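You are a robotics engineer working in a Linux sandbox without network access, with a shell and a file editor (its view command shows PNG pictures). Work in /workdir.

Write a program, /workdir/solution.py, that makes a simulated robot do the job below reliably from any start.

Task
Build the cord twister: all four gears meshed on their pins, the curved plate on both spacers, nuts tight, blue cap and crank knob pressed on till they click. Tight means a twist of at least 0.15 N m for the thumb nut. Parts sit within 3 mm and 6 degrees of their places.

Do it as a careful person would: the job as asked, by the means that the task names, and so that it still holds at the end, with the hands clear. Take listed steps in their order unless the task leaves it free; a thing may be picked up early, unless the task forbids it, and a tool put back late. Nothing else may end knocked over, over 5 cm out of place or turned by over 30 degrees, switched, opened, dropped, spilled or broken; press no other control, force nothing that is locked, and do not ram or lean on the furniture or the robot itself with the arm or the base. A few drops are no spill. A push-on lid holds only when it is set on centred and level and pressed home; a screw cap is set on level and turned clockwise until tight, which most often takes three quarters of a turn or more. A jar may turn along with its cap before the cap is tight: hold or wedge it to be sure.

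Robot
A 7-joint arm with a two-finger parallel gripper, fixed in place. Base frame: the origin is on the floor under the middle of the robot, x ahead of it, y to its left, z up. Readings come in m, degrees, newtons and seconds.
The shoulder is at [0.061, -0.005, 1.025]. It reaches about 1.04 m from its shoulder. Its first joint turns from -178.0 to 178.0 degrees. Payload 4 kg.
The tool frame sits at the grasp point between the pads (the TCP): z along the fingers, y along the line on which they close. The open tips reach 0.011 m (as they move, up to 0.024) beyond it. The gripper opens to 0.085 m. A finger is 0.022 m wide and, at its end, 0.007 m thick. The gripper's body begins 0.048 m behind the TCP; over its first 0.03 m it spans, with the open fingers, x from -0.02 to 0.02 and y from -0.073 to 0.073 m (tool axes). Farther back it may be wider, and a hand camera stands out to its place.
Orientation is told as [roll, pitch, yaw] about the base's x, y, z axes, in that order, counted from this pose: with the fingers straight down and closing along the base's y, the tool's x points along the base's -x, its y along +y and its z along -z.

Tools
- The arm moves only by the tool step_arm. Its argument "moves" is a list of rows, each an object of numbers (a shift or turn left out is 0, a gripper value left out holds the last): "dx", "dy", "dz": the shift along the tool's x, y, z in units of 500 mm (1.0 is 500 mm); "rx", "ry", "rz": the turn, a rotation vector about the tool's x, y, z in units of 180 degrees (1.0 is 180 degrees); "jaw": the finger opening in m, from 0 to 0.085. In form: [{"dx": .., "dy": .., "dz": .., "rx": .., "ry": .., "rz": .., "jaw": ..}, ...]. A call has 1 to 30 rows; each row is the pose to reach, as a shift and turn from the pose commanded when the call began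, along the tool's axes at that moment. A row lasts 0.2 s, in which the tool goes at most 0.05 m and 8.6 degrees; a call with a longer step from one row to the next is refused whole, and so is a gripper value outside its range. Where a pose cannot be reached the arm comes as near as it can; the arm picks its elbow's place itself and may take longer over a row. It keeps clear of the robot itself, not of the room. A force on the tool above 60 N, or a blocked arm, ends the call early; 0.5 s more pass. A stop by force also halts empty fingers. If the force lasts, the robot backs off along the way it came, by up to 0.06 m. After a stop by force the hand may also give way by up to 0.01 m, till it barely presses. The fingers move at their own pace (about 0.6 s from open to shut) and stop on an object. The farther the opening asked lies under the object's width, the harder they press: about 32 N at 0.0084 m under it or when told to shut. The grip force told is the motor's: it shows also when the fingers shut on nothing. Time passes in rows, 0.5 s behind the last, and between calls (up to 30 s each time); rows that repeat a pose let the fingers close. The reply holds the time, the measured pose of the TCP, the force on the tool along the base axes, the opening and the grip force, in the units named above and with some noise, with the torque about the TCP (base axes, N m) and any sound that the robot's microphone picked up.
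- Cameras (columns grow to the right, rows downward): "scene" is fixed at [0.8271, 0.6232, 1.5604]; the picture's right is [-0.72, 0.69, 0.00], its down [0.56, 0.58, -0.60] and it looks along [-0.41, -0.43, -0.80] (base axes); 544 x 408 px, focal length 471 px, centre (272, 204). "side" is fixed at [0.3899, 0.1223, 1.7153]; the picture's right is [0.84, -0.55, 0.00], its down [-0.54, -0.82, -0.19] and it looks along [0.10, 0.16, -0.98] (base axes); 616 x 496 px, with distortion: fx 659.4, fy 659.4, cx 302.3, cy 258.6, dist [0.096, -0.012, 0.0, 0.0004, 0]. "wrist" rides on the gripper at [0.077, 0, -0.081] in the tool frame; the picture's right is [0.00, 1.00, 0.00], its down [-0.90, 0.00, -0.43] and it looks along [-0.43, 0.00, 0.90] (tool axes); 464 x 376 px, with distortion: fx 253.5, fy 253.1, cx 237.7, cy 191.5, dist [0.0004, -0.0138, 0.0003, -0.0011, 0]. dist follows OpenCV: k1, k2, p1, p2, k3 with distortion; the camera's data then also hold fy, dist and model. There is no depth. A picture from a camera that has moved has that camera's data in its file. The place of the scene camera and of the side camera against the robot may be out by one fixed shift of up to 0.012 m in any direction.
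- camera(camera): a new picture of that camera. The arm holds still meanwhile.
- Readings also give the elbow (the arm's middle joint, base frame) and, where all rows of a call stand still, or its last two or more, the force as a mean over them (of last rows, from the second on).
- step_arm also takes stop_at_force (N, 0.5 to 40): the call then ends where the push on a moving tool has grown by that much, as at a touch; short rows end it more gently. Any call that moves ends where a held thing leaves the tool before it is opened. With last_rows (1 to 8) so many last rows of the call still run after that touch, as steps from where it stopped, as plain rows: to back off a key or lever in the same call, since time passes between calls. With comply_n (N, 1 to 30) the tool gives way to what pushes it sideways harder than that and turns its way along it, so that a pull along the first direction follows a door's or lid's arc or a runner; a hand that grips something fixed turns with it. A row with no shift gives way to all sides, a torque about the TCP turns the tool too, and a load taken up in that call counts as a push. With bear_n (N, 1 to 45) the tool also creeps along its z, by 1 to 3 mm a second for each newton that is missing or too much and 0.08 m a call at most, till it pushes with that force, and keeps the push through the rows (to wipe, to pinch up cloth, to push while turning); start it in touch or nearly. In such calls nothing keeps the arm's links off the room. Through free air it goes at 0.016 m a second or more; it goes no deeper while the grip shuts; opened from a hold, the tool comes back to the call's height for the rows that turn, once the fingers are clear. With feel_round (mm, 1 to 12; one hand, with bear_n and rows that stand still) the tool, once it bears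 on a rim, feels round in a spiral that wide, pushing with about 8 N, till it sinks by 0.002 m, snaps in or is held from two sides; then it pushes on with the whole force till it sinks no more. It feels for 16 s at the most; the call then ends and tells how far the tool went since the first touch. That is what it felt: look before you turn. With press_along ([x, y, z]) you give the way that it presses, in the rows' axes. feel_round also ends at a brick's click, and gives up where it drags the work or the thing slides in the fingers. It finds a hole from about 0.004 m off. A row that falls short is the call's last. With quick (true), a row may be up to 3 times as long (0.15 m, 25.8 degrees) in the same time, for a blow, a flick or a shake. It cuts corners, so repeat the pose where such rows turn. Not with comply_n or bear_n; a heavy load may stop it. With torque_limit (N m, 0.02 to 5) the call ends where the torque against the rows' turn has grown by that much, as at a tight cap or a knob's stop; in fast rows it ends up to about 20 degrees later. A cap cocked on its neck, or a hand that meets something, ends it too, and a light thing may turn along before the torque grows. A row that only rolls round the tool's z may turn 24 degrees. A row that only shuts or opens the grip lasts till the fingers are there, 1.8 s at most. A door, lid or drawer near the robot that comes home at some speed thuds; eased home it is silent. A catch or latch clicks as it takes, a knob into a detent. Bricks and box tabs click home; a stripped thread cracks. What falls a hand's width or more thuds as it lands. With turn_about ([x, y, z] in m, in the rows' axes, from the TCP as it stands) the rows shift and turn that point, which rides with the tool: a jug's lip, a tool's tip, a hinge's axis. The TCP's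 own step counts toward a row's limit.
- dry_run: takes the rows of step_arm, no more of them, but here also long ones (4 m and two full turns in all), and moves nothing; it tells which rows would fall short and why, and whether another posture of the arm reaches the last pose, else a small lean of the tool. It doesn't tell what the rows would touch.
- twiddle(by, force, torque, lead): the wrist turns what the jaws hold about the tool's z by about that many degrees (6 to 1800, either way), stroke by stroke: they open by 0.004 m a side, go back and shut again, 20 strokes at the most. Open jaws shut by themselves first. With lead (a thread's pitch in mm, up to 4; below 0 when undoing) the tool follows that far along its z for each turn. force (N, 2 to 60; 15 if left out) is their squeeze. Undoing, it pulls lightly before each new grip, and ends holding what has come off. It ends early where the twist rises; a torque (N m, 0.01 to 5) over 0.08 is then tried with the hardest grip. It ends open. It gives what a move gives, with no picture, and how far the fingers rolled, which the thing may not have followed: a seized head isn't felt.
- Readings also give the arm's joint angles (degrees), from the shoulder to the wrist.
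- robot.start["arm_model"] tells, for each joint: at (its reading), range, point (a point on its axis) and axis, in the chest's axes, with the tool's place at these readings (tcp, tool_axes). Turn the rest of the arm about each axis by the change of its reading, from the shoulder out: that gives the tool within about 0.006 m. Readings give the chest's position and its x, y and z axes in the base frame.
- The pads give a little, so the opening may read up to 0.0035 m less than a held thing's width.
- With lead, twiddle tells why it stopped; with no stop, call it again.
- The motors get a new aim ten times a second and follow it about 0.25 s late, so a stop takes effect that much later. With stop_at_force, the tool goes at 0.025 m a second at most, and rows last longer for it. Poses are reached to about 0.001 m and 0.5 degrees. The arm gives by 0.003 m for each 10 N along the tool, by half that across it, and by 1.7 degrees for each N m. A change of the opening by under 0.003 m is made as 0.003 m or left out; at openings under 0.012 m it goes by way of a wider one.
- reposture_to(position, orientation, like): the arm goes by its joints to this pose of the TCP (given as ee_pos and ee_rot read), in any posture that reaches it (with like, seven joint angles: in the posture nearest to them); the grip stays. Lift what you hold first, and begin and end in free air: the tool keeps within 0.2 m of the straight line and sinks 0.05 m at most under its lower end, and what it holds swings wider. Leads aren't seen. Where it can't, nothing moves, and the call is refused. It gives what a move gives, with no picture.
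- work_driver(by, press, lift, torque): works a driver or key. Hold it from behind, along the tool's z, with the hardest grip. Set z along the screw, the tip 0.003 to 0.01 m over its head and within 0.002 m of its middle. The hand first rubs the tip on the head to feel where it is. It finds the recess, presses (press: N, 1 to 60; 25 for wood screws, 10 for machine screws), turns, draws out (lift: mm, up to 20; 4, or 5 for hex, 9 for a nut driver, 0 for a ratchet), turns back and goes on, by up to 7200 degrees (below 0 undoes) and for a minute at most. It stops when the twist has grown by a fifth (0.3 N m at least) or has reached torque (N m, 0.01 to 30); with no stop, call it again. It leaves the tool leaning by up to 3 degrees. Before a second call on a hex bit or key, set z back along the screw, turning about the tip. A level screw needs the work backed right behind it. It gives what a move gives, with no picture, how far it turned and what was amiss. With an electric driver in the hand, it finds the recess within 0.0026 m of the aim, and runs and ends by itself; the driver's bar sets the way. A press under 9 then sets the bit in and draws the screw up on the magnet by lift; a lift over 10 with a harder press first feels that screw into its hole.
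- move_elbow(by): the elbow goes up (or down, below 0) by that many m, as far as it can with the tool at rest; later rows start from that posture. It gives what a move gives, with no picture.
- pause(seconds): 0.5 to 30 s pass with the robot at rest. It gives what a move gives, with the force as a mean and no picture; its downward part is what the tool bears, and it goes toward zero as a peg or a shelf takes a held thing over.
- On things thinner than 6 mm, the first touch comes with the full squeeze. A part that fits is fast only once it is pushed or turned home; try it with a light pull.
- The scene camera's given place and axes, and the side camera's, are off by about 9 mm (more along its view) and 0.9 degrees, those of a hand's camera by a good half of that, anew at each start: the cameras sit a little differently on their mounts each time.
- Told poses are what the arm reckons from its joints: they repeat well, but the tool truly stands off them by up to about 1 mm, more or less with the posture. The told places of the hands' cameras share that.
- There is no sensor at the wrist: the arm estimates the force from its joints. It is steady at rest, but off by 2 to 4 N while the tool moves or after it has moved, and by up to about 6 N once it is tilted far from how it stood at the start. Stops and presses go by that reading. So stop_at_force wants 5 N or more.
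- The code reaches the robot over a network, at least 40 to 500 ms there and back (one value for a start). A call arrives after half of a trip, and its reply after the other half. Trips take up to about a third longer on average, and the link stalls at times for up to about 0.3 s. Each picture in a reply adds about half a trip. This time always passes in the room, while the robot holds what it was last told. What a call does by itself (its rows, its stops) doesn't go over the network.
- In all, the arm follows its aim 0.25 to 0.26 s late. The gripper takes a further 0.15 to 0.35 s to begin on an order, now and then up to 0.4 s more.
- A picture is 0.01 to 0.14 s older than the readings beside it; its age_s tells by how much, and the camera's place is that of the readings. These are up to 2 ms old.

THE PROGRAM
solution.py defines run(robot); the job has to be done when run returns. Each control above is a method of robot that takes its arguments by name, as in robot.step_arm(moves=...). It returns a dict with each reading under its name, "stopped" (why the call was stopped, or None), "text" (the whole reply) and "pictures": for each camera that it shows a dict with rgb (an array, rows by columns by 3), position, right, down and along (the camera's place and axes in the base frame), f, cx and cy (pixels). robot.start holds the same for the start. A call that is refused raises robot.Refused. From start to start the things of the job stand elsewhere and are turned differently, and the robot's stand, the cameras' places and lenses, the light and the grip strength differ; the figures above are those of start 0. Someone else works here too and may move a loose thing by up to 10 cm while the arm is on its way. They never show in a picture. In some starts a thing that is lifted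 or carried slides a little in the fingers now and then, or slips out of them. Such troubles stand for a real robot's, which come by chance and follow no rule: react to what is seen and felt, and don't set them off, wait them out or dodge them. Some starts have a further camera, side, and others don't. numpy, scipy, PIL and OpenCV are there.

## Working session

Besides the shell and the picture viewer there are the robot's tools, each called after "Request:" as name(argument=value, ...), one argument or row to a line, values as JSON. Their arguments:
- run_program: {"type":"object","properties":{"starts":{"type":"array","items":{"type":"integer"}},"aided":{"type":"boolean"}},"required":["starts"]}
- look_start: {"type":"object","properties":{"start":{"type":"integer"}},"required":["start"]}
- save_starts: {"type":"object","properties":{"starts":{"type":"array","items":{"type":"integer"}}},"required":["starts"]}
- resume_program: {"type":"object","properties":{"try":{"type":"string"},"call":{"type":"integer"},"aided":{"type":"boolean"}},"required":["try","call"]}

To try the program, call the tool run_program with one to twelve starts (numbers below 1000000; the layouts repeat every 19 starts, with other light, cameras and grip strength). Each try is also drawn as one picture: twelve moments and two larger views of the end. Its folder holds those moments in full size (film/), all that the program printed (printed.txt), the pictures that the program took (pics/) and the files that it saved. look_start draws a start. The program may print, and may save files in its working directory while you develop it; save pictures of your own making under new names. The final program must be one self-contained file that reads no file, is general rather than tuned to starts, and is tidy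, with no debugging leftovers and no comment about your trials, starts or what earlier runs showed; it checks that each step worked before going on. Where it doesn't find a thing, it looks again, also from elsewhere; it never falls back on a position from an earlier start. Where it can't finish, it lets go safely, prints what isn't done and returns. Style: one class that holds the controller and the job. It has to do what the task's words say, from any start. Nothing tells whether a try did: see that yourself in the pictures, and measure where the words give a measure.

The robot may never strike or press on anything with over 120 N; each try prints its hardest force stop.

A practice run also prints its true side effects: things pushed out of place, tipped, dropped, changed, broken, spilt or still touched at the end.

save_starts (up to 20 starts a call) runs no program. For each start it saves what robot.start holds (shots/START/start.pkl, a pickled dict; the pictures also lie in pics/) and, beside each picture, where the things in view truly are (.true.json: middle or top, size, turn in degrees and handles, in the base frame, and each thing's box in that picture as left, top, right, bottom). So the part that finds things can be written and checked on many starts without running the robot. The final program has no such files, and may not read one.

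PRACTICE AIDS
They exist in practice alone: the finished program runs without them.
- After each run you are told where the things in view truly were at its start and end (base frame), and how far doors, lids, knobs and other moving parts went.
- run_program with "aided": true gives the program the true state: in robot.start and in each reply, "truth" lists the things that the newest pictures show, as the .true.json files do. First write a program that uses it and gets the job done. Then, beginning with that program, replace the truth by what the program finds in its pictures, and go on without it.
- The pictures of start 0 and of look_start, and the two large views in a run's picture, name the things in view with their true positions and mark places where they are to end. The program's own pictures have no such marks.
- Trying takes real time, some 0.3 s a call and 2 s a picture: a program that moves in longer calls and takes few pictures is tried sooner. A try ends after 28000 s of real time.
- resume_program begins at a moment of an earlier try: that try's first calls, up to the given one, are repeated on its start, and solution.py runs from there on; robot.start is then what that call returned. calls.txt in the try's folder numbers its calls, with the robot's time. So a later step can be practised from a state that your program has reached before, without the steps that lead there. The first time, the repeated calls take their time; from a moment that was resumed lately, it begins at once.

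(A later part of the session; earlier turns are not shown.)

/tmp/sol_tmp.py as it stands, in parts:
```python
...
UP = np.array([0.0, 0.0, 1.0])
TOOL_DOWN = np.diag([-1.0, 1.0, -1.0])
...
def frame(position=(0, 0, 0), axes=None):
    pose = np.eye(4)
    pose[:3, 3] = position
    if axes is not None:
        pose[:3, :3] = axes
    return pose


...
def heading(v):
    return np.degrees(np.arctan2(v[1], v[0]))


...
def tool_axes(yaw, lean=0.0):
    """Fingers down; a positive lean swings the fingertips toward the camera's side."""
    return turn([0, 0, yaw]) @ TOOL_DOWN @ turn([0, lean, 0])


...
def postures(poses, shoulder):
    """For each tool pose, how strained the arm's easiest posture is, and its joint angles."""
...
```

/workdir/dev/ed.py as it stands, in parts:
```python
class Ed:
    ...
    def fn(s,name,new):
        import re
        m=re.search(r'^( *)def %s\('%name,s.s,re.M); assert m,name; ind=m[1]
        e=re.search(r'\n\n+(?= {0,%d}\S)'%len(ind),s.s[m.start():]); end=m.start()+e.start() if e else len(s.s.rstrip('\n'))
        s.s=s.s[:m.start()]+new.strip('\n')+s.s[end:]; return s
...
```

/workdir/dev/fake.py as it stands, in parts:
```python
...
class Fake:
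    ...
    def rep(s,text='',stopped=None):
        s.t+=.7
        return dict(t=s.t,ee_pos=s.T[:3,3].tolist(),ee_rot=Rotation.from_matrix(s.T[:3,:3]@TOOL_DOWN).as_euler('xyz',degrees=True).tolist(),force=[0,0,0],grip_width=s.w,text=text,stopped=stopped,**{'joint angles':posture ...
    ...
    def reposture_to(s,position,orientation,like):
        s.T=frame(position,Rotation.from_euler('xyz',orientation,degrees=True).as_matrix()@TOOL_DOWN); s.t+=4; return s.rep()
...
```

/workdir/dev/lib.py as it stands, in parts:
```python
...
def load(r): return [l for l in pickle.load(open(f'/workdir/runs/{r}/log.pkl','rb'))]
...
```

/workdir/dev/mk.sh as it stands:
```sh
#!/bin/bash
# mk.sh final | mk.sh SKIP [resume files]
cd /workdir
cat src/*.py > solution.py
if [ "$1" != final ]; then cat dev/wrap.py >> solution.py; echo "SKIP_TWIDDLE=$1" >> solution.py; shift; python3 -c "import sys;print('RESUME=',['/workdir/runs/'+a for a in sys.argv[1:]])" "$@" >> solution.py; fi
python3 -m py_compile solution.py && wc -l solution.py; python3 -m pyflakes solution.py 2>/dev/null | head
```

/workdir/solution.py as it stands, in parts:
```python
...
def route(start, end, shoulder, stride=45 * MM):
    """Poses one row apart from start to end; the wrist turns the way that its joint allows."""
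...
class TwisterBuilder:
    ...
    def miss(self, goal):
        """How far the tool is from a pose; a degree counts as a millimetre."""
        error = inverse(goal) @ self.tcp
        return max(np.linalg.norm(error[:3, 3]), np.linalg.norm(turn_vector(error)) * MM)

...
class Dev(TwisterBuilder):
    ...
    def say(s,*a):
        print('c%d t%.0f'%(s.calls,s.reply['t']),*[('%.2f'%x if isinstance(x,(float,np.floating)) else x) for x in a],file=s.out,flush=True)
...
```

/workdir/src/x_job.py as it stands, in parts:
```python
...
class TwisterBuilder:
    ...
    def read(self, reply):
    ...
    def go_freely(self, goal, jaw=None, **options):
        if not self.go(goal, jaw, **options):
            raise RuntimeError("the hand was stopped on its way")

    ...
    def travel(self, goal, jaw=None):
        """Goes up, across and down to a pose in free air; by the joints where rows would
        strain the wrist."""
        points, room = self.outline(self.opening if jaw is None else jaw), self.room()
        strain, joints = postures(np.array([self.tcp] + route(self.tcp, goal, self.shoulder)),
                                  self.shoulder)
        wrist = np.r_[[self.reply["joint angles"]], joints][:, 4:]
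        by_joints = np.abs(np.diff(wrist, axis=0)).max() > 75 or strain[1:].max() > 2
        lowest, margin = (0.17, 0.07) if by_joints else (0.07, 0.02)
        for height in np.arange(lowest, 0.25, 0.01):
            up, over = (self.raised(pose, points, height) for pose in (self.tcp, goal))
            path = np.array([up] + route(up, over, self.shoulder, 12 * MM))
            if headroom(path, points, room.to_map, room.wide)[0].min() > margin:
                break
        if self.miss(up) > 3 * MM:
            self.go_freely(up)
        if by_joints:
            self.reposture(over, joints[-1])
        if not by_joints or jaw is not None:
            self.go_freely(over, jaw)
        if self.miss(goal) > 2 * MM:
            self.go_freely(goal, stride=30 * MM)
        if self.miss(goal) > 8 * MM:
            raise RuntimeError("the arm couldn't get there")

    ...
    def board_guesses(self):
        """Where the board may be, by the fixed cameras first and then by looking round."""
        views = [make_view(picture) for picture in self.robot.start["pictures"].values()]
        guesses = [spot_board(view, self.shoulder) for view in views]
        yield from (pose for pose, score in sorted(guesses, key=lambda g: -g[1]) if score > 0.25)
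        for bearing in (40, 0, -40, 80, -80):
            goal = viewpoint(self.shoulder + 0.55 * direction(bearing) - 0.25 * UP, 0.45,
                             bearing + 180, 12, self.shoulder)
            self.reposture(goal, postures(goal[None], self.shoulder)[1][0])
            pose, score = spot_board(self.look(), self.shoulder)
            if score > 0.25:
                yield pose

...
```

```bash
cd /workdir && cat src/f_hand.py && cat dev/wrap.py | head -60
```

```text
# ---------------------------------------------------------------- the hand and the arm

MOUNT = frame([0.077, 0, -0.0813], turn([0, -25.5, 0]) @ turn([0, 0, 90]))
WIDEST = 85 * MM
RELEASE_GAP = 7 * MM
UPPER_ARM, FOREARM, WRIST = 0.4208, 0.3143, 0.3095


def tip_reach(opening):
    """How far the fingertips stand beyond the tool's origin."""
    return np.sqrt((57.5 * MM) ** 2 - (opening / 2 - 5.7 * MM) ** 2) - 33.4 * MM


def finger_blocks(opening):
    """One finger as convex blocks: half widths along x and (y, z) corners, in millimetres."""
    y, z = opening / 2 / MM, tip_reach(opening) / MM
    shut = 1 - opening / WIDEST
    heel, knuckle = (y + 25.7, z - 51), (62 - 7 * shut ** 2, -87.5 + 24 * shut)

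    def link(*joints):
        return [joint + 6.5 * direction(a)[:2] for joint in joints for a in range(0, 360, 45)]

    return [(8.5, [(y, z), (y + 7.5, z), (y + 7.5, z - 2.5), (y, z - 2.5)]),
            (11, [(y, z - 2.5), (y + 7.5, z - 2.5), (y + 7.5, z - 38), (y, z - 38)]),
            (7.5, [(y + 7, z - 3), (y + 11, z - 8), (y + 14.5, z - 38), (y + 7, z - 38)]),
            (19.5, link((y + 7.8, z - 44.5), (13.2, -77.7))),
            (13, link((y + 7.8, z - 46), heel, knuckle))]


def block_corners(half, outline, side):
    return np.array([(x, side * y, z) for x in (-half, half) for y, z in outline]) * MM


def finger_mask(view, mount, opening, margin):
    """The pixels that the fingers cover."""
    mask = np.zeros(view.rgb.shape[:2], np.uint8)
    for block in finger_blocks(opening):
        for side in (-1, 1):
            points = apply(inverse(mount), block_corners(*block, side))
            uv = points[:, :2] / np.maximum(points[:, 2:], 0.01) * view.focal + view.centre
            cv2.fillConvexPoly(mask, cv2.convexHull(np.round(uv).astype(np.int32)), 1)
    return cv2.dilate(mask, disc(margin)) > 0


def attitude(pose, shoulder):
    """The tool's lean as a rotation vector, and its yaw, counted so that it never wraps."""
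    lean = swing(-UP, pose[:3, 2])
    easy = heading(pose[:3, 3] - shoulder) + 180
    return np.r_[turn_vector(lean)[:2], easy + wrap(heading(-lean.T @ pose[:3, 0]) - easy)]


def route(start, end, shoulder, stride=45 * MM):
    """Poses one row apart from start to end; the wrist turns the way that its joint allows."""
    first, last = attitude(start, shoulder), attitude(end, shoulder)
    shift = end[:3, 3] - start[:3, 3]
    count = int(max(np.linalg.norm(shift) / stride, np.linalg.norm(last - first) / 8)) + 1
    while True:
        poses = [start]
        for t in np.arange(1, count + 1) / count:
            x, y, yaw = first + t * (last - first)
            poses.append(frame(start[:3, 3] + t * shift, turn([x, y, 0]) @ tool_axes(yaw)))
        if all(np.linalg.norm(turn_vector(inverse(a) @ b)) < 8.4 for a, b in zip(poses, poses[1:])):
            return poses[1:]
        count += 1


def row(step):
    """A shift and turn of the tool in the units of step_arm."""
    values = np.r_[step[:3, 3] / 0.5, turn_vector(step) / 180]
    return dict(zip(("dx", "dy", "dz", "rx", "ry", "rz"), map(float, values)))


def about(axis, angles):
    """Rotation matrices about y or z by an array of angles in radians."""
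    return Rotation.from_rotvec(np.ravel(angles)[:, None] * np.eye(3)[axis]).as_matrix()


def three_joints(matrices):
    """The angles (z, y, z) that make up each rotation."""
    m = matrices
    return (np.arctan2(m[:, 1, 2], m[:, 0, 2]), np.arccos(np.clip(m[:, 2, 2], -1, 1)),
            np.arctan2(m[:, 2, 1], -m[:, 2, 0]))


def postures(poses, shoulder):
    """For each tool pose, how strained the arm's easiest posture is, and its joint angles."""
    reach = poses[:, :3, 3] - WRIST * poses[:, :3, 2] - shoulder
    length = np.linalg.norm(reach, axis=1)
    bend = np.arccos(np.clip((length ** 2 - UPPER_ARM ** 2 - FOREARM ** 2)
                             / (2 * UPPER_ARM * FOREARM), -1, 1))
    line = about(2, np.arctan2(reach[:, 1], reach[:, 0])) @ about(1, np.arccos(reach[:, 2] / length))
    raised = about(1, -np.arctan2(FOREARM * np.sin(bend), UPPER_ARM + FOREARM * np.cos(bend)))
    strains, joints = [], []
    for swivel in (0, -20, 20, -40, 40):
        upper = line @ turn([0, 0, swivel]) @ raised
        q1, q2, q3 = three_joints(upper)
        hand = (upper @ about(1, bend)).transpose(0, 2, 1) @ poses[:, :3, :3] @ turn([0, 0, 180])
        q5, q6, q7 = three_joints(hand)
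        for flip, sign in ((0, 1), (np.pi, -1)):
            q = wrap(np.degrees(np.c_[q1, q2, -q3, bend, flip - q5, sign * q6, flip - q7]))
            beyond = np.c_[np.abs(q[:, 3] - 81) - 46, np.abs(q[:, 4]) - 125, np.abs(q[:, 5]) - 97,
                           (np.abs(q[:, 6]) - 115) / 2.5, (20 - np.abs(q[:, 5])) / 2.5] / 14
            strains.append((np.maximum(beyond, 0) ** 3).sum(1) + (swivel / 100) ** 2 + 0.03 * flip)
            joints.append(q)
    best, each = np.argmin(strains, 0), np.arange(len(poses))
    return np.array(strains)[best, each], np.array(joints)[best, each]


SIGHT_LINE = turn([0, -12, 0]) @ UP


def viewpoint(target, distance, yaw, lean, shoulder):
    """A tool pose from which the camera sees the target clear of the fingers; the tool is
    tipped outward as far as the arm needs to get there."""
    sideways = unit(np.cross(target - shoulder, UP))
    poses = []
    for tip in range(0, 50, 4):
        axes = turn(tip * sideways) @ tool_axes(yaw, lean)
        poses.append(frame(target - axes @ (distance * SIGHT_LINE + MOUNT[:3, 3]), axes))
    strain, _ = postures(np.array(poses), shoulder)
    return poses[np.argmin(np.maximum(strain, 0.3))]


# ---- dev wrapper
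import os,pickle,time,traceback,sys
class Dev(TwisterBuilder):
    def __init__(s,robot):
        s.out=open('log.txt','w'); s.t0=time.time(); s.n=0; s.truth=None; s.pics=[]; s.calls=0; s.step='survey'
        np.set_printoptions(precision=1,suppress=True,linewidth=200)
        for name in ('step_arm','camera','twiddle','reposture_to','pause'):
            def counted(f=getattr(robot,name),**k):
                try: r=f(**k)
                except robot.Refused as x: s.say('REFUSED',str(x)[:400],str(k)[:300]); raise
                s.calls+=1; return r
            setattr(s,'_'+name,counted)
        s.start_=robot.start
        proxy=Record(start=robot.start,Refused=robot.Refused,**{n:getattr(s,'_'+n) for n in ('step_arm','camera','twiddle','reposture_to','pause')})
        cam=proxy.camera
        def camera(**k):
            o=cam(**k); s.truth=o.get('truth'); s.pic=o['pictures'][k['camera']]; return o
        proxy.camera=camera
        super().__init__(proxy)
    def say(s,*a):
        print('c%d t%.0f'%(s.calls,s.reply['t']),*[('%.2f'%x if isinstance(x,(float,np.floating)) else x) for x in a],file=s.out,flush=True)
    def read(s,o):
        if hasattr(s,'reply'):
            who='<'.join(f.name for f in traceback.extract_stack()[-2:-8:-1] if f.name not in('follow','go','go_freely','shift','read','w'))[:40]
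            ex=' / '.join(l[:70] for l in o['text'].split('\n') if l.split(':')[0] not in ('t','ee_pos','ee_rot','force','ft_torque','grip_width','gripper_force','joint angles','elbow','chest position','chest axes','mean force') and not l.startswith('joints allow'))
            s.reply=o; s.say('   .',who,'z%.1f'%(o['ee_pos'][2]*1000-781),'F',o['force'],'w%.1f'%(o['grip_width']*1000),'q',[int(q) for q in o['joint angles']],ex)
        super().read(o)
    def look(s):
        v=super().look(); who=traceback.extract_stack()[-2].name
        s.pics.append(dict(tag=who,step=s.step,call=s.calls,pic=s.pic,tcp=s.tcp,w=s.opening,truth=s.truth,mount=s.mount,hand=v.hand,base=s.base,white=s.white,phase=s.phase,fitted=[(p.kind.name,p.slot) for p in s.fitted],held=s.held and (s.held.kind.name,s.held.hold.copy(),s.held.width)))
        v.index=len(s.pics)-1; return v
    def err(s,K,pose):
        T=[t for t in s.truth or [] if 'centre' in t and (t['name']==K.name or K is PLATE and 'plate' in t['name'])]
        if not T: return ''
        c=apply(pose,[0,.0254,.003] if K is PLATE else [0,0,K.top/2]); t=min(T,key=lambda t:np.linalg.norm(c-t['centre']))
        return 'err %s tilt %.0f/%s'%((c-t['centre'])*1000,tilt_of(pose),t.get('tilt'))+(' yaw %.1f'%wrap(heading(pose[:3,0])-t['yaw'],360/K.teeth if K is HOOK_GEAR else 360) if K in(PLATE,RED_GEAR,HOOK_GEAR) else '')
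    def calibrate(s,views,base):
        r=super().calibrate(views,base); dm=inverse(MOUNT)@s.mount; s.say('CAL',r,dm[:3,3]*1000,turn_vector(dm),s.base is not None and s.base[:3,3]*1000); return r
    def take_stock(s,views):
        super().take_stock(views); s.say('STOCK',' '.join('%s:%02d/%02d@%d,%d'%(p.kind.name[-4:],(p.merit-p.score)*100,p.score*100,*p.pose[:2,3]*1000) for p in s.loose))
    def locate(s,part):
        m=part.merit; r=super().locate(part); f,V=s.last_found; s.pics[-1]['found']=(f.kind.name,f.pose); s.say('LOCATE p%d'%V[1].index,f.kind.name,f.score,'merit',m,s.err(f.kind,f.pose)); return r
    def pick(s,part,m):
        f=lambda P:'%d/%d'%(lean_of(P)*np.sign(P[2,0]+1e-9),wrap(attitude(P,s.shoulder)[2]-heading(P[:3,3]-s.shoulder)-180))
        s.say('PLAN',m.cost,f(part.pose@m.grasp),'>',f(m.target@m.grasp),'gap',m.gap*1000,m.way,'t%d w%.0f'%(tilt_of(m.target),m.width*1e3)); p0=part.pose; s.last_pre=None; s.last_miss=np.eye(4)
        try: super().pick(part,m)
        finally:
            if s.last_pre:
                v,p,sc=s.last_pre; s.pics[v.index]['found']=(part.kind.name,p); s.say('PICK p%d'%v.index,sc,'moved',(p[:3,3]-p0[:3,3])*1000,s.err(part.kind,p),'w %.1f'%(s.opening*1000),'miss',s.last_miss[:3,3]*1000,turn_vector(s.last_miss))
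    def drag(s,part,m):
        s.say('DRAG',m.cost,'lean %d'%lean_of(part.pose@m.grasp),(m.target-m.start)[:3,3]*1e3); super().drag(part,m)
    def check_hold(s,*V):
        v=V[-1]; h=s.held.hold; r=super().check_hold(*V); F=s.last_hold; k=int(np.argmax([f[1] for f in F])); n=s.held.hold; m=s.held.kind.middle
        s.pics[v.index]['found']=(s.held.kind.name,v.hand@n)
        s.say('HOLD p%d'%v.index,F[0][1],'slid %.2f'%max(f[1] for f in F[1:]),'SLID' if k else '','far',r*1e3,(apply(n,m)-apply(h,m))*1000,turn_vector(n@inverse(h)),s.err(s.held.kind,v.hand@n)); return r
    def refit(s,views,base=None,slack=1):
        b,p=s.base,s.phase; r=super().refit(views,base,slack); d=inverse(b)@s.base
        s.say('REFIT',r,np.round(np.array(s.last_shares)*100),d[:3,3]*1000,'yaw %.1f phase %.1f'%(turn_vector(d)[2],s.phase-p)); return r
```

```bash
cd /workdir && sed -n 232,242p runs/017_start222/calls.txt | cut -c1-400; ls runs/017_start222 | head -30; grep -c reposture runs/017_start*/log.txt; cat src/j_plan.py
```

```text
232 389.3 s step_arm
233 390.8 s step_arm
234 392.4 s step_arm
235 395.0 s step_arm
236 401.5 s step_arm
237 402.4 s step_arm
238 403.4 s step_arm
239 404.3 s step_arm
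240 405.4 s step_arm
241 406.6 s step_arm
242 407.5 s step_arm
calls.txt
film
film.png
log.pkl
log.txt
pics
printed.txt
solution.py
state_0.pkl
state_1.pkl
state_10.pkl
state_2.pkl
state_3.pkl
state_4.pkl
state_5.pkl
state_6.pkl
state_7.pkl
state_8.pkl
state_9.pkl
runs/017_start209/log.txt:25
runs/017_start212/log.txt:24
runs/017_start214/log.txt:24
runs/017_start216/log.txt:11
runs/017_start218/log.txt:16
runs/017_start219/log.txt:22
runs/017_start220/log.txt:18
runs/017_start221/log.txt:13
runs/017_start222/log.txt:21
runs/017_start223/log.txt:23
runs/017_start224/log.txt:20
runs/017_start226/log.txt:12


# ---------------------------------------------------------------- room for the hand

def relief_of(table, parts, under=None):
    """The heights of the parts' skins, over those of another map."""
    heights = np.zeros(MAP_SIZE[::-1], np.float32) if under is None else under.copy()
    for part in parts:
        points = apply(inverse(table) @ part.pose, part.kind.skin)
        np.maximum.at(heights, cells_of(points), points[:, 2])
    return heights


def ground_of(table, board, base):
    """The heights of the table, the board and the base's top."""
    points = apply(table, MAP_GRID)
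    heights = np.where(within(board, BOARD_SIZE, points), BOARD_HEIGHT, 0)
    return np.float32(np.where(within(base, BASE_SIZE, points), base[2, 3] - table[2, 3], heights))


def clutter_of(heights, known):
    """What was measured over and above the known things.  Behind the board, all that wasn't
    seen counts as tall."""
    over = (heights > cv2.dilate(known, disc(3)) + 5 * MM).astype(np.uint8)
    over = cv2.morphologyEx(over, cv2.MORPH_OPEN, np.ones((3, 3), np.uint8), anchor=(1, 1))
    _, labels, stats, _ = cv2.connectedComponentsWithStats(over)
    over &= (stats[:, cv2.CC_STAT_AREA] > 30)[labels]
    unseen = (np.isnan(heights) & (MAP_GRID[..., 1] > 0.15)).astype(np.uint8)
    unseen = cv2.morphologyEx(unseen, cv2.MORPH_OPEN, disc(4))
    measured = cv2.medianBlur(np.nan_to_num(heights), 3)
    return np.float32(np.where(unseen, 0.09, np.where(over, measured, 0)))


def relief_points(relief, middle, floor):
    """Points within the things that stand higher than floor, round a point of the map."""
    near = (np.linalg.norm((MAP_GRID - middle)[..., :2], axis=2) < 0.1) & (relief > floor)
    return np.vstack([MAP_GRID[near] + (floor + share * (relief[near, None] - floor)) * UP
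                      for share in (0.25, 0.5, 0.75, 1)])


def make_room(table, relief, shoulder, margin=1):
    """The relief, widened for the fingers, for their comfort and for the bulk behind them."""
    return Record(to_map=inverse(table), shoulder=shoulder, bare=relief,
                  tight=cv2.dilate(relief, disc(margin)), loose=cv2.dilate(relief, disc(3)),
                  wide=cv2.dilate(relief, disc(6)))


def finger_points(opening, blocks=5):
    """Points along the edges of the fingers."""
    points = []
    for index, (half, outline) in enumerate(finger_blocks(opening)[:blocks]):
        corners = cv2.convexHull(np.float32(outline))[:, 0]
        if index > 2:
            corners = cv2.approxPolyDP(corners, 1.0, True)[:, 0]
        ring = [a + t * (b - a) for a, b in zip(corners, np.roll(corners, -1, 0))
                for t in np.linspace(0, 1, int(np.linalg.norm(b - a) / 7) + 1, endpoint=False)]
        points += [(x, side * y, z) for x in np.linspace(-half, half, 5 if index == 0 else 3)
                   for y, z in ring for side in (-1, 1)]
    return np.array(points) * MM


def bulk_points():
    """Points on the gripper's body, the wrist and the camera."""
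    body = [radius * direction(a) + z * UP for a in range(0, 360, 24)
            for radius, z in ((24, -50), (39, -68), (40, -95), (45, -130), (48, -180), (48, -240),
                              (50, -300))]
    camera = [MOUNT[:3, 3] / MM + (x, y, z) for x in (-30, -10, 10, 25) for y in (-26, -9, 9, 26)
              for z in (8, -18, -45)]
    return np.array(body + camera) * MM


BULK = bulk_points()


def headroom(poses, points, to_map, *reliefs):
    """For each relief and pose, how far the lowest of the points is over the relief."""
    poses = np.float32(to_map @ poses)
    spots = np.float32(points) @ poses[:, :3, :3].transpose(0, 2, 1) + poses[:, None, :3, 3]
    cells = cells_of(spots)
    return [(spots[..., 2] - relief[cells]).min(1) for relief in reliefs]


def lean_of(poses):
    return np.degrees(np.arccos(np.clip(-poses[..., 2, 2], -1, 1)))


def hand_cost(poses, fingers, room):
    """How awkward each tool pose is; infinite where the hand has no room or can't get there."""
    tight, loose = headroom(poses, fingers, room.to_map, room.tight, room.loose)
    bulk, = headroom(poses, BULK, room.to_map, room.wide)
    cost = np.full(len(poses), np.inf)
    free = (tight > 1.2 * MM) & (bulk > 5 * MM)
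    if free.any():
        strain, _ = postures(poses[free], room.shoulder)
        cost[free] = np.where(strain < 1, strain, np.inf)
    return (cost + (lean_of(poses) / 55) ** 2 + 0.4 * (loose < 0)
            + np.clip(0.3 - tight / (8 * MM), 0, 1) + np.clip(0.6 - bulk / (30 * MM), 0, 1))


# ---------------------------------------------------------------- choosing a grasp

def side_grasps(part_kind):
    """Ways to hold a part across its axis, closing along y: poses of the tool, and costs."""
    low, high = part_kind.grip
    line = np.c_[np.zeros((40, 2)), np.linspace(low, high, 40)]
    tip = tip_reach(part_kind.width)
    corners = finger_points(part_kind.width, 2)
    floor = low if part_kind.teeth in (10, 24) else -np.inf
    poses, costs = [], []
    for lean in np.unique(np.outer((-1, 1), (0, 10, 20, 30, 37, 45, 53, 60, 75, 90, 105, 120))):
        axes = tool_axes(0, lean)
        for x in np.arange(-7.5, 8, 2.5) * MM:
            for z in np.arange(low - (6.5 if part_kind is NUT else 1.5) * MM, high, 1.25 * MM):
                pose = frame([x, 0, z] - tip * axes[:, 2], axes)
                across, _, ahead = apply(inverse(pose), line).T
                on_pad = (np.abs(across) < 9.5 * MM) & (ahead < tip - MM)
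                length = on_pad.mean() * (high - low)
                if length > 2.5 * MM and apply(pose, corners)[:, 2].min() > floor:
                    poses.append(pose)
                    costs.append(7 * MM / min(length, 14 * MM)
                                 + (across[on_pad].mean() / (10 * MM)) ** 2
                                 + (4 * MM / (tip - ahead[on_pad].mean())) ** 2 / 4)
    return np.array(poses), np.array(costs)


def cross_grasps(heights, width, depths, leans, cost):
    """Ways to hold a lying part from above, at these heights on its axis, with the fingertips
    so many millimetres beyond the axis."""
    ways = list(product(heights, depths, leans, (-1, 1)))
    poses = [frame(height * UP, tool_axes(0, side * lean))
             @ frame((depth * MM - tip_reach(width)) * UP) for height, depth, lean, side in ways]
    return np.array(poses), np.array([cost + 0.35 * (max(depths) - way[1]) for way in ways])


def end_grasps(part_kind):
    """Ways to hold a lying part by its two ends, even askew."""
    length, faces = part_kind.top, (1.5, 3.5) if part_kind is KNOB else 2.5
    poses, costs = [], []
    for skew, x, depth, flip in product((0, -8, 8, -16, 16), range(-6, 7), (4, 6), (0, 180)):
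        pose = (frame(length / 2 * UP, turn([90, 0, 0]) @ tool_axes(flip + skew))
                @ frame([x * MM, 0, depth * MM - tip_reach(length)]))
        off = (np.abs(apply(inverse(pose), [0 * UP, length * UP])[:, 0]) / MM - faces).max()
        if off < 8:
            poses.append(pose)
            costs.append(2.5 + (max(off, 0) / 5) ** 2 + (skew / 20) ** 2 + 0.2 * (depth < 5))
    return np.array(poses), np.array(costs)


def grasp_family(poses, costs, places, width, gap):
    """Each way of holding at each place, given with its cost; the fingers open by gap more."""
    return Record(poses=np.concatenate([place @ poses for place, _ in places]),
                  costs=np.concatenate([costs + cost for _, cost in places]),
                  style=np.tile(np.arange(len(poses)), len(places)), width=width, gap=gap)


def grasp_families(part):
    """The grasps that a part offers, as poses of the tool in the part's frame."""
    part_kind = part.kind
    poses, costs = side_grasps(part_kind)
    level = heading(part.pose[2, :2])
    places = [(spin(level + a), 0.0) for a in range(0, 360, 15)]
    if part_kind is PLATE:
        places = [(spin(a) @ frame([0, 52.8 * MM, 0]) @ spin(flip), 0.5 * (a != 0))
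                  for a in np.arange(-3, 4) * 22.5 for flip in (0, 180)]
    if part_kind is KNOB:
        costs = costs + 0.5 * (poses[:, 2, 0] > 0)
    families = [grasp_family(poses, costs + extra, places, part_kind.width, gap)
                for gap, extra in ((11 * MM, 0.0), (6 * MM, 0.4))]
    if is_lying(part):
        places = [(spin(level + a), 0.0) for a in range(0, 360, 3)]
        heights = np.interp((0.15, 0.5), (0, 1), part_kind.grip)
        shallow = cross_grasps(heights, part_kind.width, (1, 2, 3), [90], 2.6)
        families += [grasp_family(*shallow, places, part_kind.width, 6 * MM),
                     grasp_family(*end_grasps(part_kind), places[::2], part_kind.top, 8 * MM)]
        if part_kind is KNOB:
            by_neck = cross_grasps([KNOB_NECK], KNOB_NECK_WIDTH, (4, 2), (90, 105, 120), 2.2)
            families.append(grasp_family(*by_neck, places, KNOB_NECK_WIDTH, 8 * MM))
    return families


def holding_points(family, gap):
    return np.r_[finger_points(family.width + gap), finger_points(family.width, 1)]


def best_move(part, families, targets, target_costs, room, steepest=62):
    """The best way to carry a part to one of the targets, which all have the same tilt."""
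    best = None
    for family in families if np.isfinite(target_costs).any() else ():
        here, there = part.pose @ family.poses, targets[0] @ family.poses
        usable = np.flatnonzero((np.abs(here[:, 2, 1]) < 0.33) & (np.abs(there[:, 2, 1]) < 0.33)
                                & (lean_of(here) < 62) & (lean_of(there) < steepest))
        if not len(usable):
            continue
        costs = (family.costs[usable] + 2 * np.abs(here[usable, 2, 1])
                 + hand_cost(here[usable], holding_points(family, family.gap), room))
        bounds = costs + (lean_of(there[usable]) / 55) ** 2 + target_costs.min()
        fingers, tries = holding_points(family, RELEASE_GAP), np.zeros(len(family.style), int)
        for i in np.argsort(bounds):
            if bounds[i] >= (best.cost - 0.1 if best else np.inf) or tries.sum() > 150:
                break
            grasp, style = family.poses[usable[i]], family.style[usable[i]]
            if tries[style] < 2:
                tries[style] += 1
                totals = costs[i] + target_costs + hand_cost(targets @ grasp, fingers, room)
                if totals.min() < (best.cost if best else np.inf):
                    best = Record(cost=totals.min(), grasp=grasp, target=targets[totals.argmin()],
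                                  width=family.width, gap=family.gap)
    return best


def seat_targets(part_kind, place):
    """The turns in which a part may be put on its seat, with their costs."""
    step = 360 if part_kind is PLATE else 36 if part_kind is HOOK_GEAR else 10
    angles = np.arange(0, 360, step)
    costs = (wrap(angles) / 90) ** 4 if part_kind is RED_GEAR else 0.0 * angles
    return np.array([place @ spin(a) for a in angles]), costs


def free_spots(table, board, relief, part_kind):
    """Points on the felt with room round them for a part, and their costs."""
    radius = part_kind.top / 2 if part_kind is KNOB else part_kind.radius
    felt = within(board, BOARD_SIZE, apply(table, MAP_GRID), -radius - 6 * MM)
    room = cv2.distanceTransform(np.uint8(relief < BOARD_HEIGHT + MM), cv2.DIST_L2, 3) * CELL
    room = np.where(felt, np.minimum(room - radius, 45 * MM), 0)
    spots = []
    while room.max() > 12 * MM and len(spots) < 10:
        at = np.unravel_index(room.argmax(), room.shape)
        spots.append((apply(table, MAP_GRID[at] + BOARD_HEIGHT * UP), 1 - room[at] / (45 * MM)))
        room[np.linalg.norm(MAP_GRID - MAP_GRID[at], axis=2) < 25 * MM] = 0
    return spots


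def resting_targets(part, tilt, spots, room):
    """Poses in which to set a part down at this tilt, with their costs."""
    axis = part.pose[:3, 2]
    level = swing(axis, turn(tilt * direction(heading(axis) + 90)) @ UP) @ part.pose[:3, :3]
    turned = [resting(part.kind, np.zeros(3), turn([0, 0, a]) @ level) for a in range(0, 360, 20)]
    targets = np.array([shifted(pose, spot) for spot, _ in spots for pose in turned])
    costs = np.repeat([cost for _, cost in spots], len(turned))
    if tilt == 90:
        costs += np.min([hand_cost(righting_grasps(part.kind, targets, lean),
                                   finger_points(part.kind.width + 11 * MM), room)
                         for lean in ((45,) if part.kind is KNOB else (55, -35))], 0)
    return targets, costs


def righting_grasps(part_kind, poses, lean):
    """For each pose of a lying part, a tool pose that comes at it from the side of its top."""
    grasps = []
    for pose in poses:
        axes = tool_axes(heading(pose[:3, 2]) + 180 * (lean < 0), lean)
        middle = apply(pose, part_kind.grip.mean() * UP)
        grasps.append(frame(middle - tip_reach(part_kind.width) * axes[:, 2], axes))
    return np.array(grasps)


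def plan_move(part, place, room, spots):
    """How to bring a part to its seat or, failing that, to where it can be taken better."""
    twins = [part]
    if part.kind is SPACER and tilt_of(part.pose) > 50:
        twins.append(Record(kind=SPACER, pose=part.pose @ SPACER_FLIP))
    families = [grasp_families(twin) for twin in twins]

    def best_of(targets_for, steepest, way):
        moves = [(best_move(twin, family, *targets_for(twin), room, steepest), twin)
                 for twin, family in zip(twins, families)]
        moves = [Record(**vars(move), start=twin.pose, way=way) for move, twin in moves if move]
        return min(moves, key=lambda move: move.cost, default=None)

    move = best_of(lambda twin: seat_targets(twin.kind, place), 62 if part.kind is KNOB else 32, "fit")
    for tilt in part.kind.rests[:2] if spots else ():
        if not move or move.cost > 4:
            other = best_of(lambda twin: resting_targets(twin, tilt, spots, room), 62, "stage")
            move = other if not move or other and other.cost < move.cost - 1.5 else move
    return move


def plan_drag(part, room, heights):
    """How to slide a lying part, under the half-open fingertips, to where it can be taken."""
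    width, level = part.kind.width, heading(part.pose[2, :2])
    paths = np.array([[shifted(part.pose, t * length * MM * direction(a)) for t in np.linspace(0, 1, 6)]
                      for length in (15, 25, 40, 60) for a in range(0, 360, 15)])
    gaps, = headroom(paths[:, 1:].reshape(-1, 4, 4), part.kind.skin[::3], room.to_map, room.bare)
    ends = room.to_map @ paths[:, -1] @ np.r_[part.kind.middle, 1]
    seen = cv2.blur(np.float32(heights > -5 * MM), (21, 21))[cells_of(ends)]
    paths = paths[(np.abs(gaps - MM) < 3.5 * MM).reshape(-1, 5).all(1) & (seen > 0.8)]
    if not is_lying(part) or not len(paths):
        return None

    def ways_along(poses, opening, depth, gap):
        ways, _ = cross_grasps([np.interp(0.3, (0, 1), part.kind.grip)], opening, [depth], [90], 0)
        ways = np.concatenate([spin(level + a) @ ways for a in range(0, 360, 5)])
        ways = ways[lean_of(part.pose @ ways) < 35]
        tools = (poses[:, :, None] @ ways).reshape(-1, 4, 4)
        costs = hand_cost(tools, finger_points(opening + gap), room) + 2 * np.abs(tools[:, 2, 1])
        return ways, costs.reshape(len(poses), -1, len(ways)).max(1)

    ways, costs = ways_along(paths, 0.8 * width, -0.3 * width / MM, 0)
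    costs += 2 * ways_along(paths[:, -1:], width, 3, 11 * MM)[1].min(1, keepdims=True)
    costs += np.linalg.norm(paths[:, -1, :3, 3] - part.pose[:3, 3], axis=1)[:, None] / (100 * MM)
    path, way = np.unravel_index(costs.argmin(), costs.shape)
    if np.isinf(costs[path, way]):
        return None
    return Record(cost=costs[path, way], grasp=ways[way], start=part.pose, target=paths[path, -1],
                  width=0.8 * width, gap=0, way="drag")
```

```bash
cd /workdir && export OMP_NUM_THREADS=1 && cat dev/ed.py && python3 - <<'E'
exec(open('/workdir/dev/ed.py').read())
with Ed('src/x_job.py') as e:
    e.fn('reposture','''    def swing_to(self, goal):
        """Goes to a pose by the joints, in its easiest posture.  Tells whether the arm could."""
        angles = Rotation.from_matrix(goal[:3, :3] @ TOOL_DOWN).as_euler("xyz", degrees=True)
        like = postures(goal[None], self.shoulder)[1][0]
        try:
            self.read(self.robot.reposture_to(position=goal[:3, 3].tolist(),
                                              orientation=angles.tolist(), like=like.tolist()))
        except self.robot.Refused:
            return False
        return True

    def reposture(self, goal):
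        """Goes to a pose by the joints; in two swings, where one would be too wide."""
        if not self.swing_to(goal):
            middle = (self.tcp[:3, 3] + goal[:3, 3]) / 2 + 0.03 * UP
            for pose in (frame(middle, tool_axes(heading(middle - self.shoulder) + 180)), goal):
                if not self.swing_to(pose):
                    self.go_freely(pose)
''')
    e.rep('self.reposture(over, joints[-1])','self.reposture(over)')
s=open('src/x_job.py').read()
s=s.replace('self.reposture(goal, postures(goal[None], self.shoulder)[1][0])','self.reposture(goal)')
open('src/x_job.py','w').write(s)
E
grep -n "reposture\|swing_to" src/x_job.py dev/wrap.py dev/fake.py; sed -n 60,75p src/x_job.py
python3 - <<'E'
import pickle,numpy as np
np.set_printoptions(precision=4,suppress=True)
P=pickle.load(open('/workdir/runs/018_start222/log.pkl','rb'))
for i,p in enumerate(P):
    if i in (13,): print(i,p['tag'],p['call'],repr(p['tcp']))
E
```

```text
class Ed:
    def __init__(s,name): s.p='/workdir/'+name; s.s=open(s.p).read()
    def rep(s,a,b):
        assert s.s.count(a)==1,(s.s.count(a),a[:80]); s.s=s.s.replace(a,b); return s
    def fn(s,name,new):
        import re
        m=re.search(r'^( *)def %s\('%name,s.s,re.M); assert m,name; ind=m[1]
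        e=re.search(r'\n\n+(?= {0,%d}\S)'%len(ind),s.s[m.start():]); end=m.start()+e.start() if e else len(s.s.rstrip('\n'))
        s.s=s.s[:m.start()]+new.strip('\n')+s.s[end:]; return s
    def __enter__(s): return s
    def __exit__(s,t,*a):
        if not t: open(s.p,'w').write(s.s)
src/x_job.py:76:    def swing_to(self, goal):
src/x_job.py:81:            self.read(self.robot.reposture_to(position=goal[:3, 3].tolist(),
src/x_job.py:87:    def reposture(self, goal):
src/x_job.py:89:        if not self.swing_to(goal):
src/x_job.py:92:                if not self.swing_to(pose):
src/x_job.py:122:            self.reposture(over)
src/x_job.py:176:            self.reposture(goal)
src/x_job.py:186:            self.reposture(goal)
dev/wrap.py:9:        for name in ('step_arm','camera','twiddle','reposture_to','pause'):
dev/wrap.py:16:        proxy=Record(start=robot.start,Refused=robot.Refused,**{n:getattr(s,'_'+n) for n in ('step_arm','camera','twiddle','reposture_to','pause')})
dev/fake.py:25:    def reposture_to(s,position,orientation,like):
        error = inverse(goal) @ self.tcp
        return max(np.linalg.norm(error[:3, 3]), np.linalg.norm(turn_vector(error)) * MM)

    def go(self, goal, jaw=None, stride=45 * MM, settle=0, **options):
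        """Goes straight to a pose.  Tells whether nothing stopped the tool."""
        for _ in range(5):
            poses = route(self.tcp, goal, self.shoulder, stride) + [goal] * settle
            self.follow(poses[:24], jaw, **options)
            if self.reply["stopped"] or len(poses) <= 24:
                break
        return not self.reply["stopped"]

    def go_freely(self, goal, jaw=None, **options):
        if not self.go(goal, jaw, **options):
            raise RuntimeError("the hand was stopped on its way")

13 last_look_at 278 array([[-0.1704,  0.9399, -0.296 ,  0.6637],
       [ 0.4733,  0.3416,  0.812 ,  0.0737],
       [ 0.8643, -0.0018, -0.503 ,  0.8143],
       [ 0.    ,  0.    ,  0.    ,  1.    ]])
```

```bash
cd /workdir && export OMP_NUM_THREADS=1 && python3 - <<'E'
exec(open('/workdir/dev/ed.py').read())
with Ed('src/x_job.py') as e:
    e.fn('swing_to','''    def swing_to(self, goal, bound_for):
        """Goes to a pose by the joints, in the posture that suits the pose it is bound for.
        Tells whether the arm could."""
        angles = Rotation.from_matrix(goal[:3, :3] @ TOOL_DOWN).as_euler("xyz", degrees=True)
        like = postures(bound_for[None], self.shoulder)[1][0]
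        try:
            self.read(self.robot.reposture_to(position=goal[:3, 3].tolist(),
                                              orientation=angles.tolist(), like=like.tolist()))
        except self.robot.Refused:
            return False
        return True
''')
    e.fn('reposture','''    def reposture(self, goal, bound_for=None):
        """Goes to a pose by the joints; by way of an easy pose where one swing is too wide."""
        bound_for = goal if bound_for is None else bound_for
        if self.swing_to(goal, bound_for):
            return
        middle = (self.tcp[:3, 3] + goal[:3, 3]) / 2 + 0.03 * UP
        easy = frame(middle, tool_axes(heading(middle - self.shoulder) + 180))
        if not self.swing_to(easy, easy):
            self.go_freely(easy)
        if not self.swing_to(goal, bound_for):
            self.go_freely(goal)
''')
    e.rep('self.reposture(over)','self.reposture(over, goal)')
E
dev/mk.sh 1 017_start222/state_5.pkl && cat >> solution.py <<'E'
def _ds(s,K,slot):
    s.attempt=0
    g=np.array([[-0.1704,  0.9399, -0.296 ,  0.6637],[ 0.4733,  0.3416,  0.812 ,  0.0737],[ 0.8643, -0.0018, -0.503 ,  0.8343],[0,0,0,1]])
    u,_,v=np.linalg.svd(g[:3,:3]); g[:3,:3]=u@v
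    home=s.tcp.copy()
    for k in range(1):
        try: s.travel(g)
        except RuntimeError as x: s.say('ERR',x)
        try: s.travel(home)
        except RuntimeError as x: s.say('ERR',x)
    s.todo=[None]; s.heights=None
Dev.do_step=_ds
E
```

```text
2258 solution.py
```

Request:
resume_program(
  try="017_start222",
  call=235,
  aided=true,
)

```text
start 222: the program ran to its end; ended at 412 s after 9 calls; force stops 0; side effects: tw spacer2 is still touched; picture: runs/019_start222/film.png
truly, at the start (base frame, m): twister base middle [0.544, 0.359, 0.788], turned -136.0 degrees; big red gear middle [0.5, 0.569, 0.77], turned 116.0 degrees; white hook gear middle [0.689, 0.301, 0.782], turned -45.0 degrees; white hook gear middle [0.646, 0.132, 0.782], turned 59.0 degrees; white hook gear middle [0.573, 0.209, 0.782], turned -124.0 degrees; black spacer middle [0.599, 0.288, 0.766], turned 35.0 degrees; black spacer middle [0.408, 0.322, 0.758], turned 138.0 degrees; curved keeper plate middle [0.718, 0.223, 0.77], turned -135.0 degrees; thumb nut middle [0.483, 0.25, 0.758], turned 14.0 degrees; thumb nut middle [0.783, 0.134, 0.757], turned -64.0 degrees; blue hub cap middle [0.36, 0.401, 0.766], turned 180.0 degrees; crank knob middle [0.336, 0.524, 0.759], turned -179.0 degrees; grey felt board middle [0.555, 0.343, 0.76], turned -45.0 degrees; counter key middle [0.614, 0.518, 0.807], slid to -0.0 (shut 0.0, open 0.005); number wheel middle [0.595, 0.53, 0.777], turned to -0.0 degrees (shut 0.0, open 360.0); row counter middle [0.601, 0.53, 0.775], turned -45.0 degrees
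truly, at the end (base frame, m): twister base middle [0.545, 0.359, 0.788], turned -136.0 degrees; big red gear middle [0.537, 0.368, 0.796], turned 134.0 degrees; white hook gear middle [0.573, 0.331, 0.805], turned -172.0 degrees; white hook gear middle [0.535, 0.316, 0.805], turned 70.0 degrees; white hook gear middle [0.588, 0.367, 0.805], turned -165.0 degrees; black spacer middle [0.496, 0.332, 0.788], turned -97.0 degrees; black spacer middle [0.408, 0.322, 0.929], turned 138.0 degrees; curved keeper plate middle [0.718, 0.223, 0.77], turned -135.0 degrees; thumb nut middle [0.483, 0.25, 0.758], turned 14.0 degrees; thumb nut middle [0.783, 0.134, 0.757], turned -64.0 degrees; blue hub cap middle [0.36, 0.401, 0.766], turned 179.0 degrees; crank knob middle [0.336, 0.524, 0.759], turned -179.0 degrees; grey felt board middle [0.555, 0.343, 0.76], turned -45.0 degrees; counter key middle [0.614, 0.518, 0.807], slid to -0.0 (shut 0.0, open 0.005); number wheel middle [0.595, 0.53, 0.777], turned to -0.0 degrees (shut 0.0, open 360.0); row counter middle [0.601, 0.53, 0.775], turned -45.0 degrees
truly, parts that move: counter key slides from 0 (shut) to 5 (open) mm: -0 at the start, -0 to -0 on the way, -0 at the end; number wheel turns from 0 (shut) to 360 (open) degrees: -0 at the start, -0 to -0 on the way, -0 at the end; winder crank turns from 0 (shut) to 360 (open) degrees: 0 at the start, 0 to 0 on the way, 0 at the end
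The cord twister is built.
```

```bash
cd /workdir && cut -c1-600 runs/019_start222/log.txt; cat runs/019_start222/calls.txt | tail -12
```

```text
c218 t401    . travel<_ds<build z89.2 F [0.3, -0.8, 0.3] w15.6 q [-24, 111, -143, 74, -94, -107, 175] out of reach, approached as far as the arm can: row 24 (row 24: joint 
c219 t402    . travel<_ds<build z89.0 F [1.0, -2.3, -0.8] w15.6 q [-20, 113, -152, 74, -89, -113, 175] out of reach, approached as far as the arm can: row 1 (row 1: joint 7 
c220 t403    . travel<_ds<build z88.8 F [1.1, -2.3, -0.8] w15.6 q [-20, 113, -152, 74, -89, -113, 175] out of reach, approached as far as the arm can: row 1 (row 1: joint 7 
c220 t403 ERR the arm couldn't get there
c221 t404    . travel<_ds<build z169.0 F [-0.2, -1.0, -1.0] w15.6 q [-25, 100, -139, 71, -104, -106, 172] 
c221 t404 REFUSED it found no way there; nothing moved {'position': [0.3986, 0.3108, 0.9473], 'orientation': [0.20000000000000345, -29.79999999999999, 47.3], 'like': [88.27043343862607, 19.445599913514428, 60.663350124030615, 123.29032073539747, -58.15165252539589, 28.384943063216355, -117.96555337866813]}
c221 t404 REFUSED it found no way there; nothing moved {'position': [0.49485, 0.22440000000000002, 0.97865], 'orientation': [0.0, 0.0, -152.70445543451183], 'like': [27.29554456548817, 27.564263144189937, 0.0, 82.82208345287376, 0.0, 69.61365340293634, 0.0]}
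c222 t407    . reposture<travel<_ds z197.1 F [0.8, -0.1, 0.8] w15.6 q [-9, 62, -97, 81, -116, -101, 131] 
c222 t407 REFUSED it found no way there; nothing moved {'position': [0.3986, 0.3108, 0.9473], 'orientation': [0.20000000000000345, -29.79999999999999, 47.3], 'like': [88.27043343862607, 19.445599913514428, 60.663350124030615, 123.29032073539747, -58.15165252539589, 28.384943063216355, -117.96555337866813]}
c223 t412    . reposture<travel<_ds z166.9 F [0.1, -1.7, 1.4] w15.6 q [-13, 27, -71, 122, -116, -29, -53] 
c223 t412 END real 42
230 385.8 s camera
231 387.5 s step_arm
232 389.1 s step_arm
233 390.4 s step_arm
234 392.0 s step_arm
235 394.7 s step_arm
236 400.9 s step_arm
237 401.9 s step_arm
238 402.8 s step_arm
239 404.0 s step_arm
240 406.6 s step_arm
241 411.9 s step_arm
```

```bash
cd /workdir && export OMP_NUM_THREADS=1 && dev/mk.sh 1 017_start222/state_5.pkl && cat >> solution.py <<'E'
def _ds(s,K,slot):
    s.attempt=0
    g=np.array([[-0.1704,  0.9399, -0.296 ,  0.6637],[ 0.4733,  0.3416,  0.812 ,  0.0737],[ 0.8643, -0.0018, -0.503 ,  0.8343],[0,0,0,1]])
    u,_,v=np.linalg.svd(g[:3,:3]); g[:3,:3]=u@v
    home=s.tcp.copy()
    over=g.copy(); over[2,3]=0.945
    s.say('plan',postures(np.array([s.tcp]+route(s.tcp,g,s.shoulder)),s.shoulder))
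    try:
        s.reposture(over,g)
        s.say('at goal',s.miss(over))
        s.reposture(home)
        s.say('at home',s.miss(home))
    except RuntimeError as x: s.say('ERR',x)
    s.todo=[None]; s.heights=None
Dev.do_step=_ds
E
```

```text
2258 solution.py
```

Request:
resume_program(
  try="017_start222",
  call=235,
  aided=true,
)

```text
start 222: the program ran to its end; ended at 410 s after 10 calls; force stops 0; side effects: tw spacer2 is still touched; picture: runs/020_start222/film.png
truly, at the start (base frame, m): twister base middle [0.544, 0.359, 0.788], turned -136.0 degrees; big red gear middle [0.5, 0.569, 0.77], turned 116.0 degrees; white hook gear middle [0.689, 0.301, 0.782], turned -45.0 degrees; white hook gear middle [0.646, 0.132, 0.782], turned 59.0 degrees; white hook gear middle [0.573, 0.209, 0.782], turned -124.0 degrees; black spacer middle [0.599, 0.288, 0.766], turned 35.0 degrees; black spacer middle [0.408, 0.322, 0.758], turned 138.0 degrees; curved keeper plate middle [0.718, 0.223, 0.77], turned -135.0 degrees; thumb nut middle [0.483, 0.25, 0.758], turned 14.0 degrees; thumb nut middle [0.783, 0.134, 0.757], turned -64.0 degrees; blue hub cap middle [0.36, 0.401, 0.766], turned 180.0 degrees; crank knob middle [0.336, 0.524, 0.759], turned -179.0 degrees; grey felt board middle [0.555, 0.343, 0.76], turned -45.0 degrees; counter key middle [0.614, 0.518, 0.807], slid to -0.0 (shut 0.0, open 0.005); number wheel middle [0.595, 0.53, 0.777], turned to -0.0 degrees (shut 0.0, open 360.0); row counter middle [0.601, 0.53, 0.775], turned -45.0 degrees
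truly, at the end (base frame, m): twister base middle [0.545, 0.359, 0.788], turned -136.0 degrees; big red gear middle [0.537, 0.368, 0.796], turned 134.0 degrees; white hook gear middle [0.573, 0.331, 0.805], turned -172.0 degrees; white hook gear middle [0.535, 0.316, 0.805], turned 70.0 degrees; white hook gear middle [0.588, 0.367, 0.805], turned -165.0 degrees; black spacer middle [0.496, 0.332, 0.788], turned -97.0 degrees; black spacer middle [0.408, 0.322, 0.928], turned 136.0 degrees; curved keeper plate middle [0.718, 0.223, 0.77], turned -135.0 degrees; thumb nut middle [0.483, 0.25, 0.758], turned 14.0 degrees; thumb nut middle [0.783, 0.134, 0.757], turned -64.0 degrees; blue hub cap middle [0.36, 0.401, 0.766], turned 179.0 degrees; crank knob middle [0.336, 0.524, 0.759], turned -179.0 degrees; grey felt board middle [0.555, 0.343, 0.76], turned -45.0 degrees; counter key middle [0.614, 0.518, 0.807], slid to -0.0 (shut 0.0, open 0.005); number wheel middle [0.595, 0.53, 0.777], turned to -0.0 degrees (shut 0.0, open 360.0); row counter middle [0.601, 0.53, 0.775], turned -45.0 degrees
truly, parts that move: counter key slides from 0 (shut) to 5 (open) mm: -0 at the start, -0 to -0 on the way, -0 at the end; number wheel turns from 0 (shut) to 360 (open) degrees: -0 at the start, -0 to -0 on the way, -0 at the end; winder crank turns from 0 (shut) to 360 (open) degrees: 0 at the start, 0 to 0 on the way, 0 at the end
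The cord twister is built.
```

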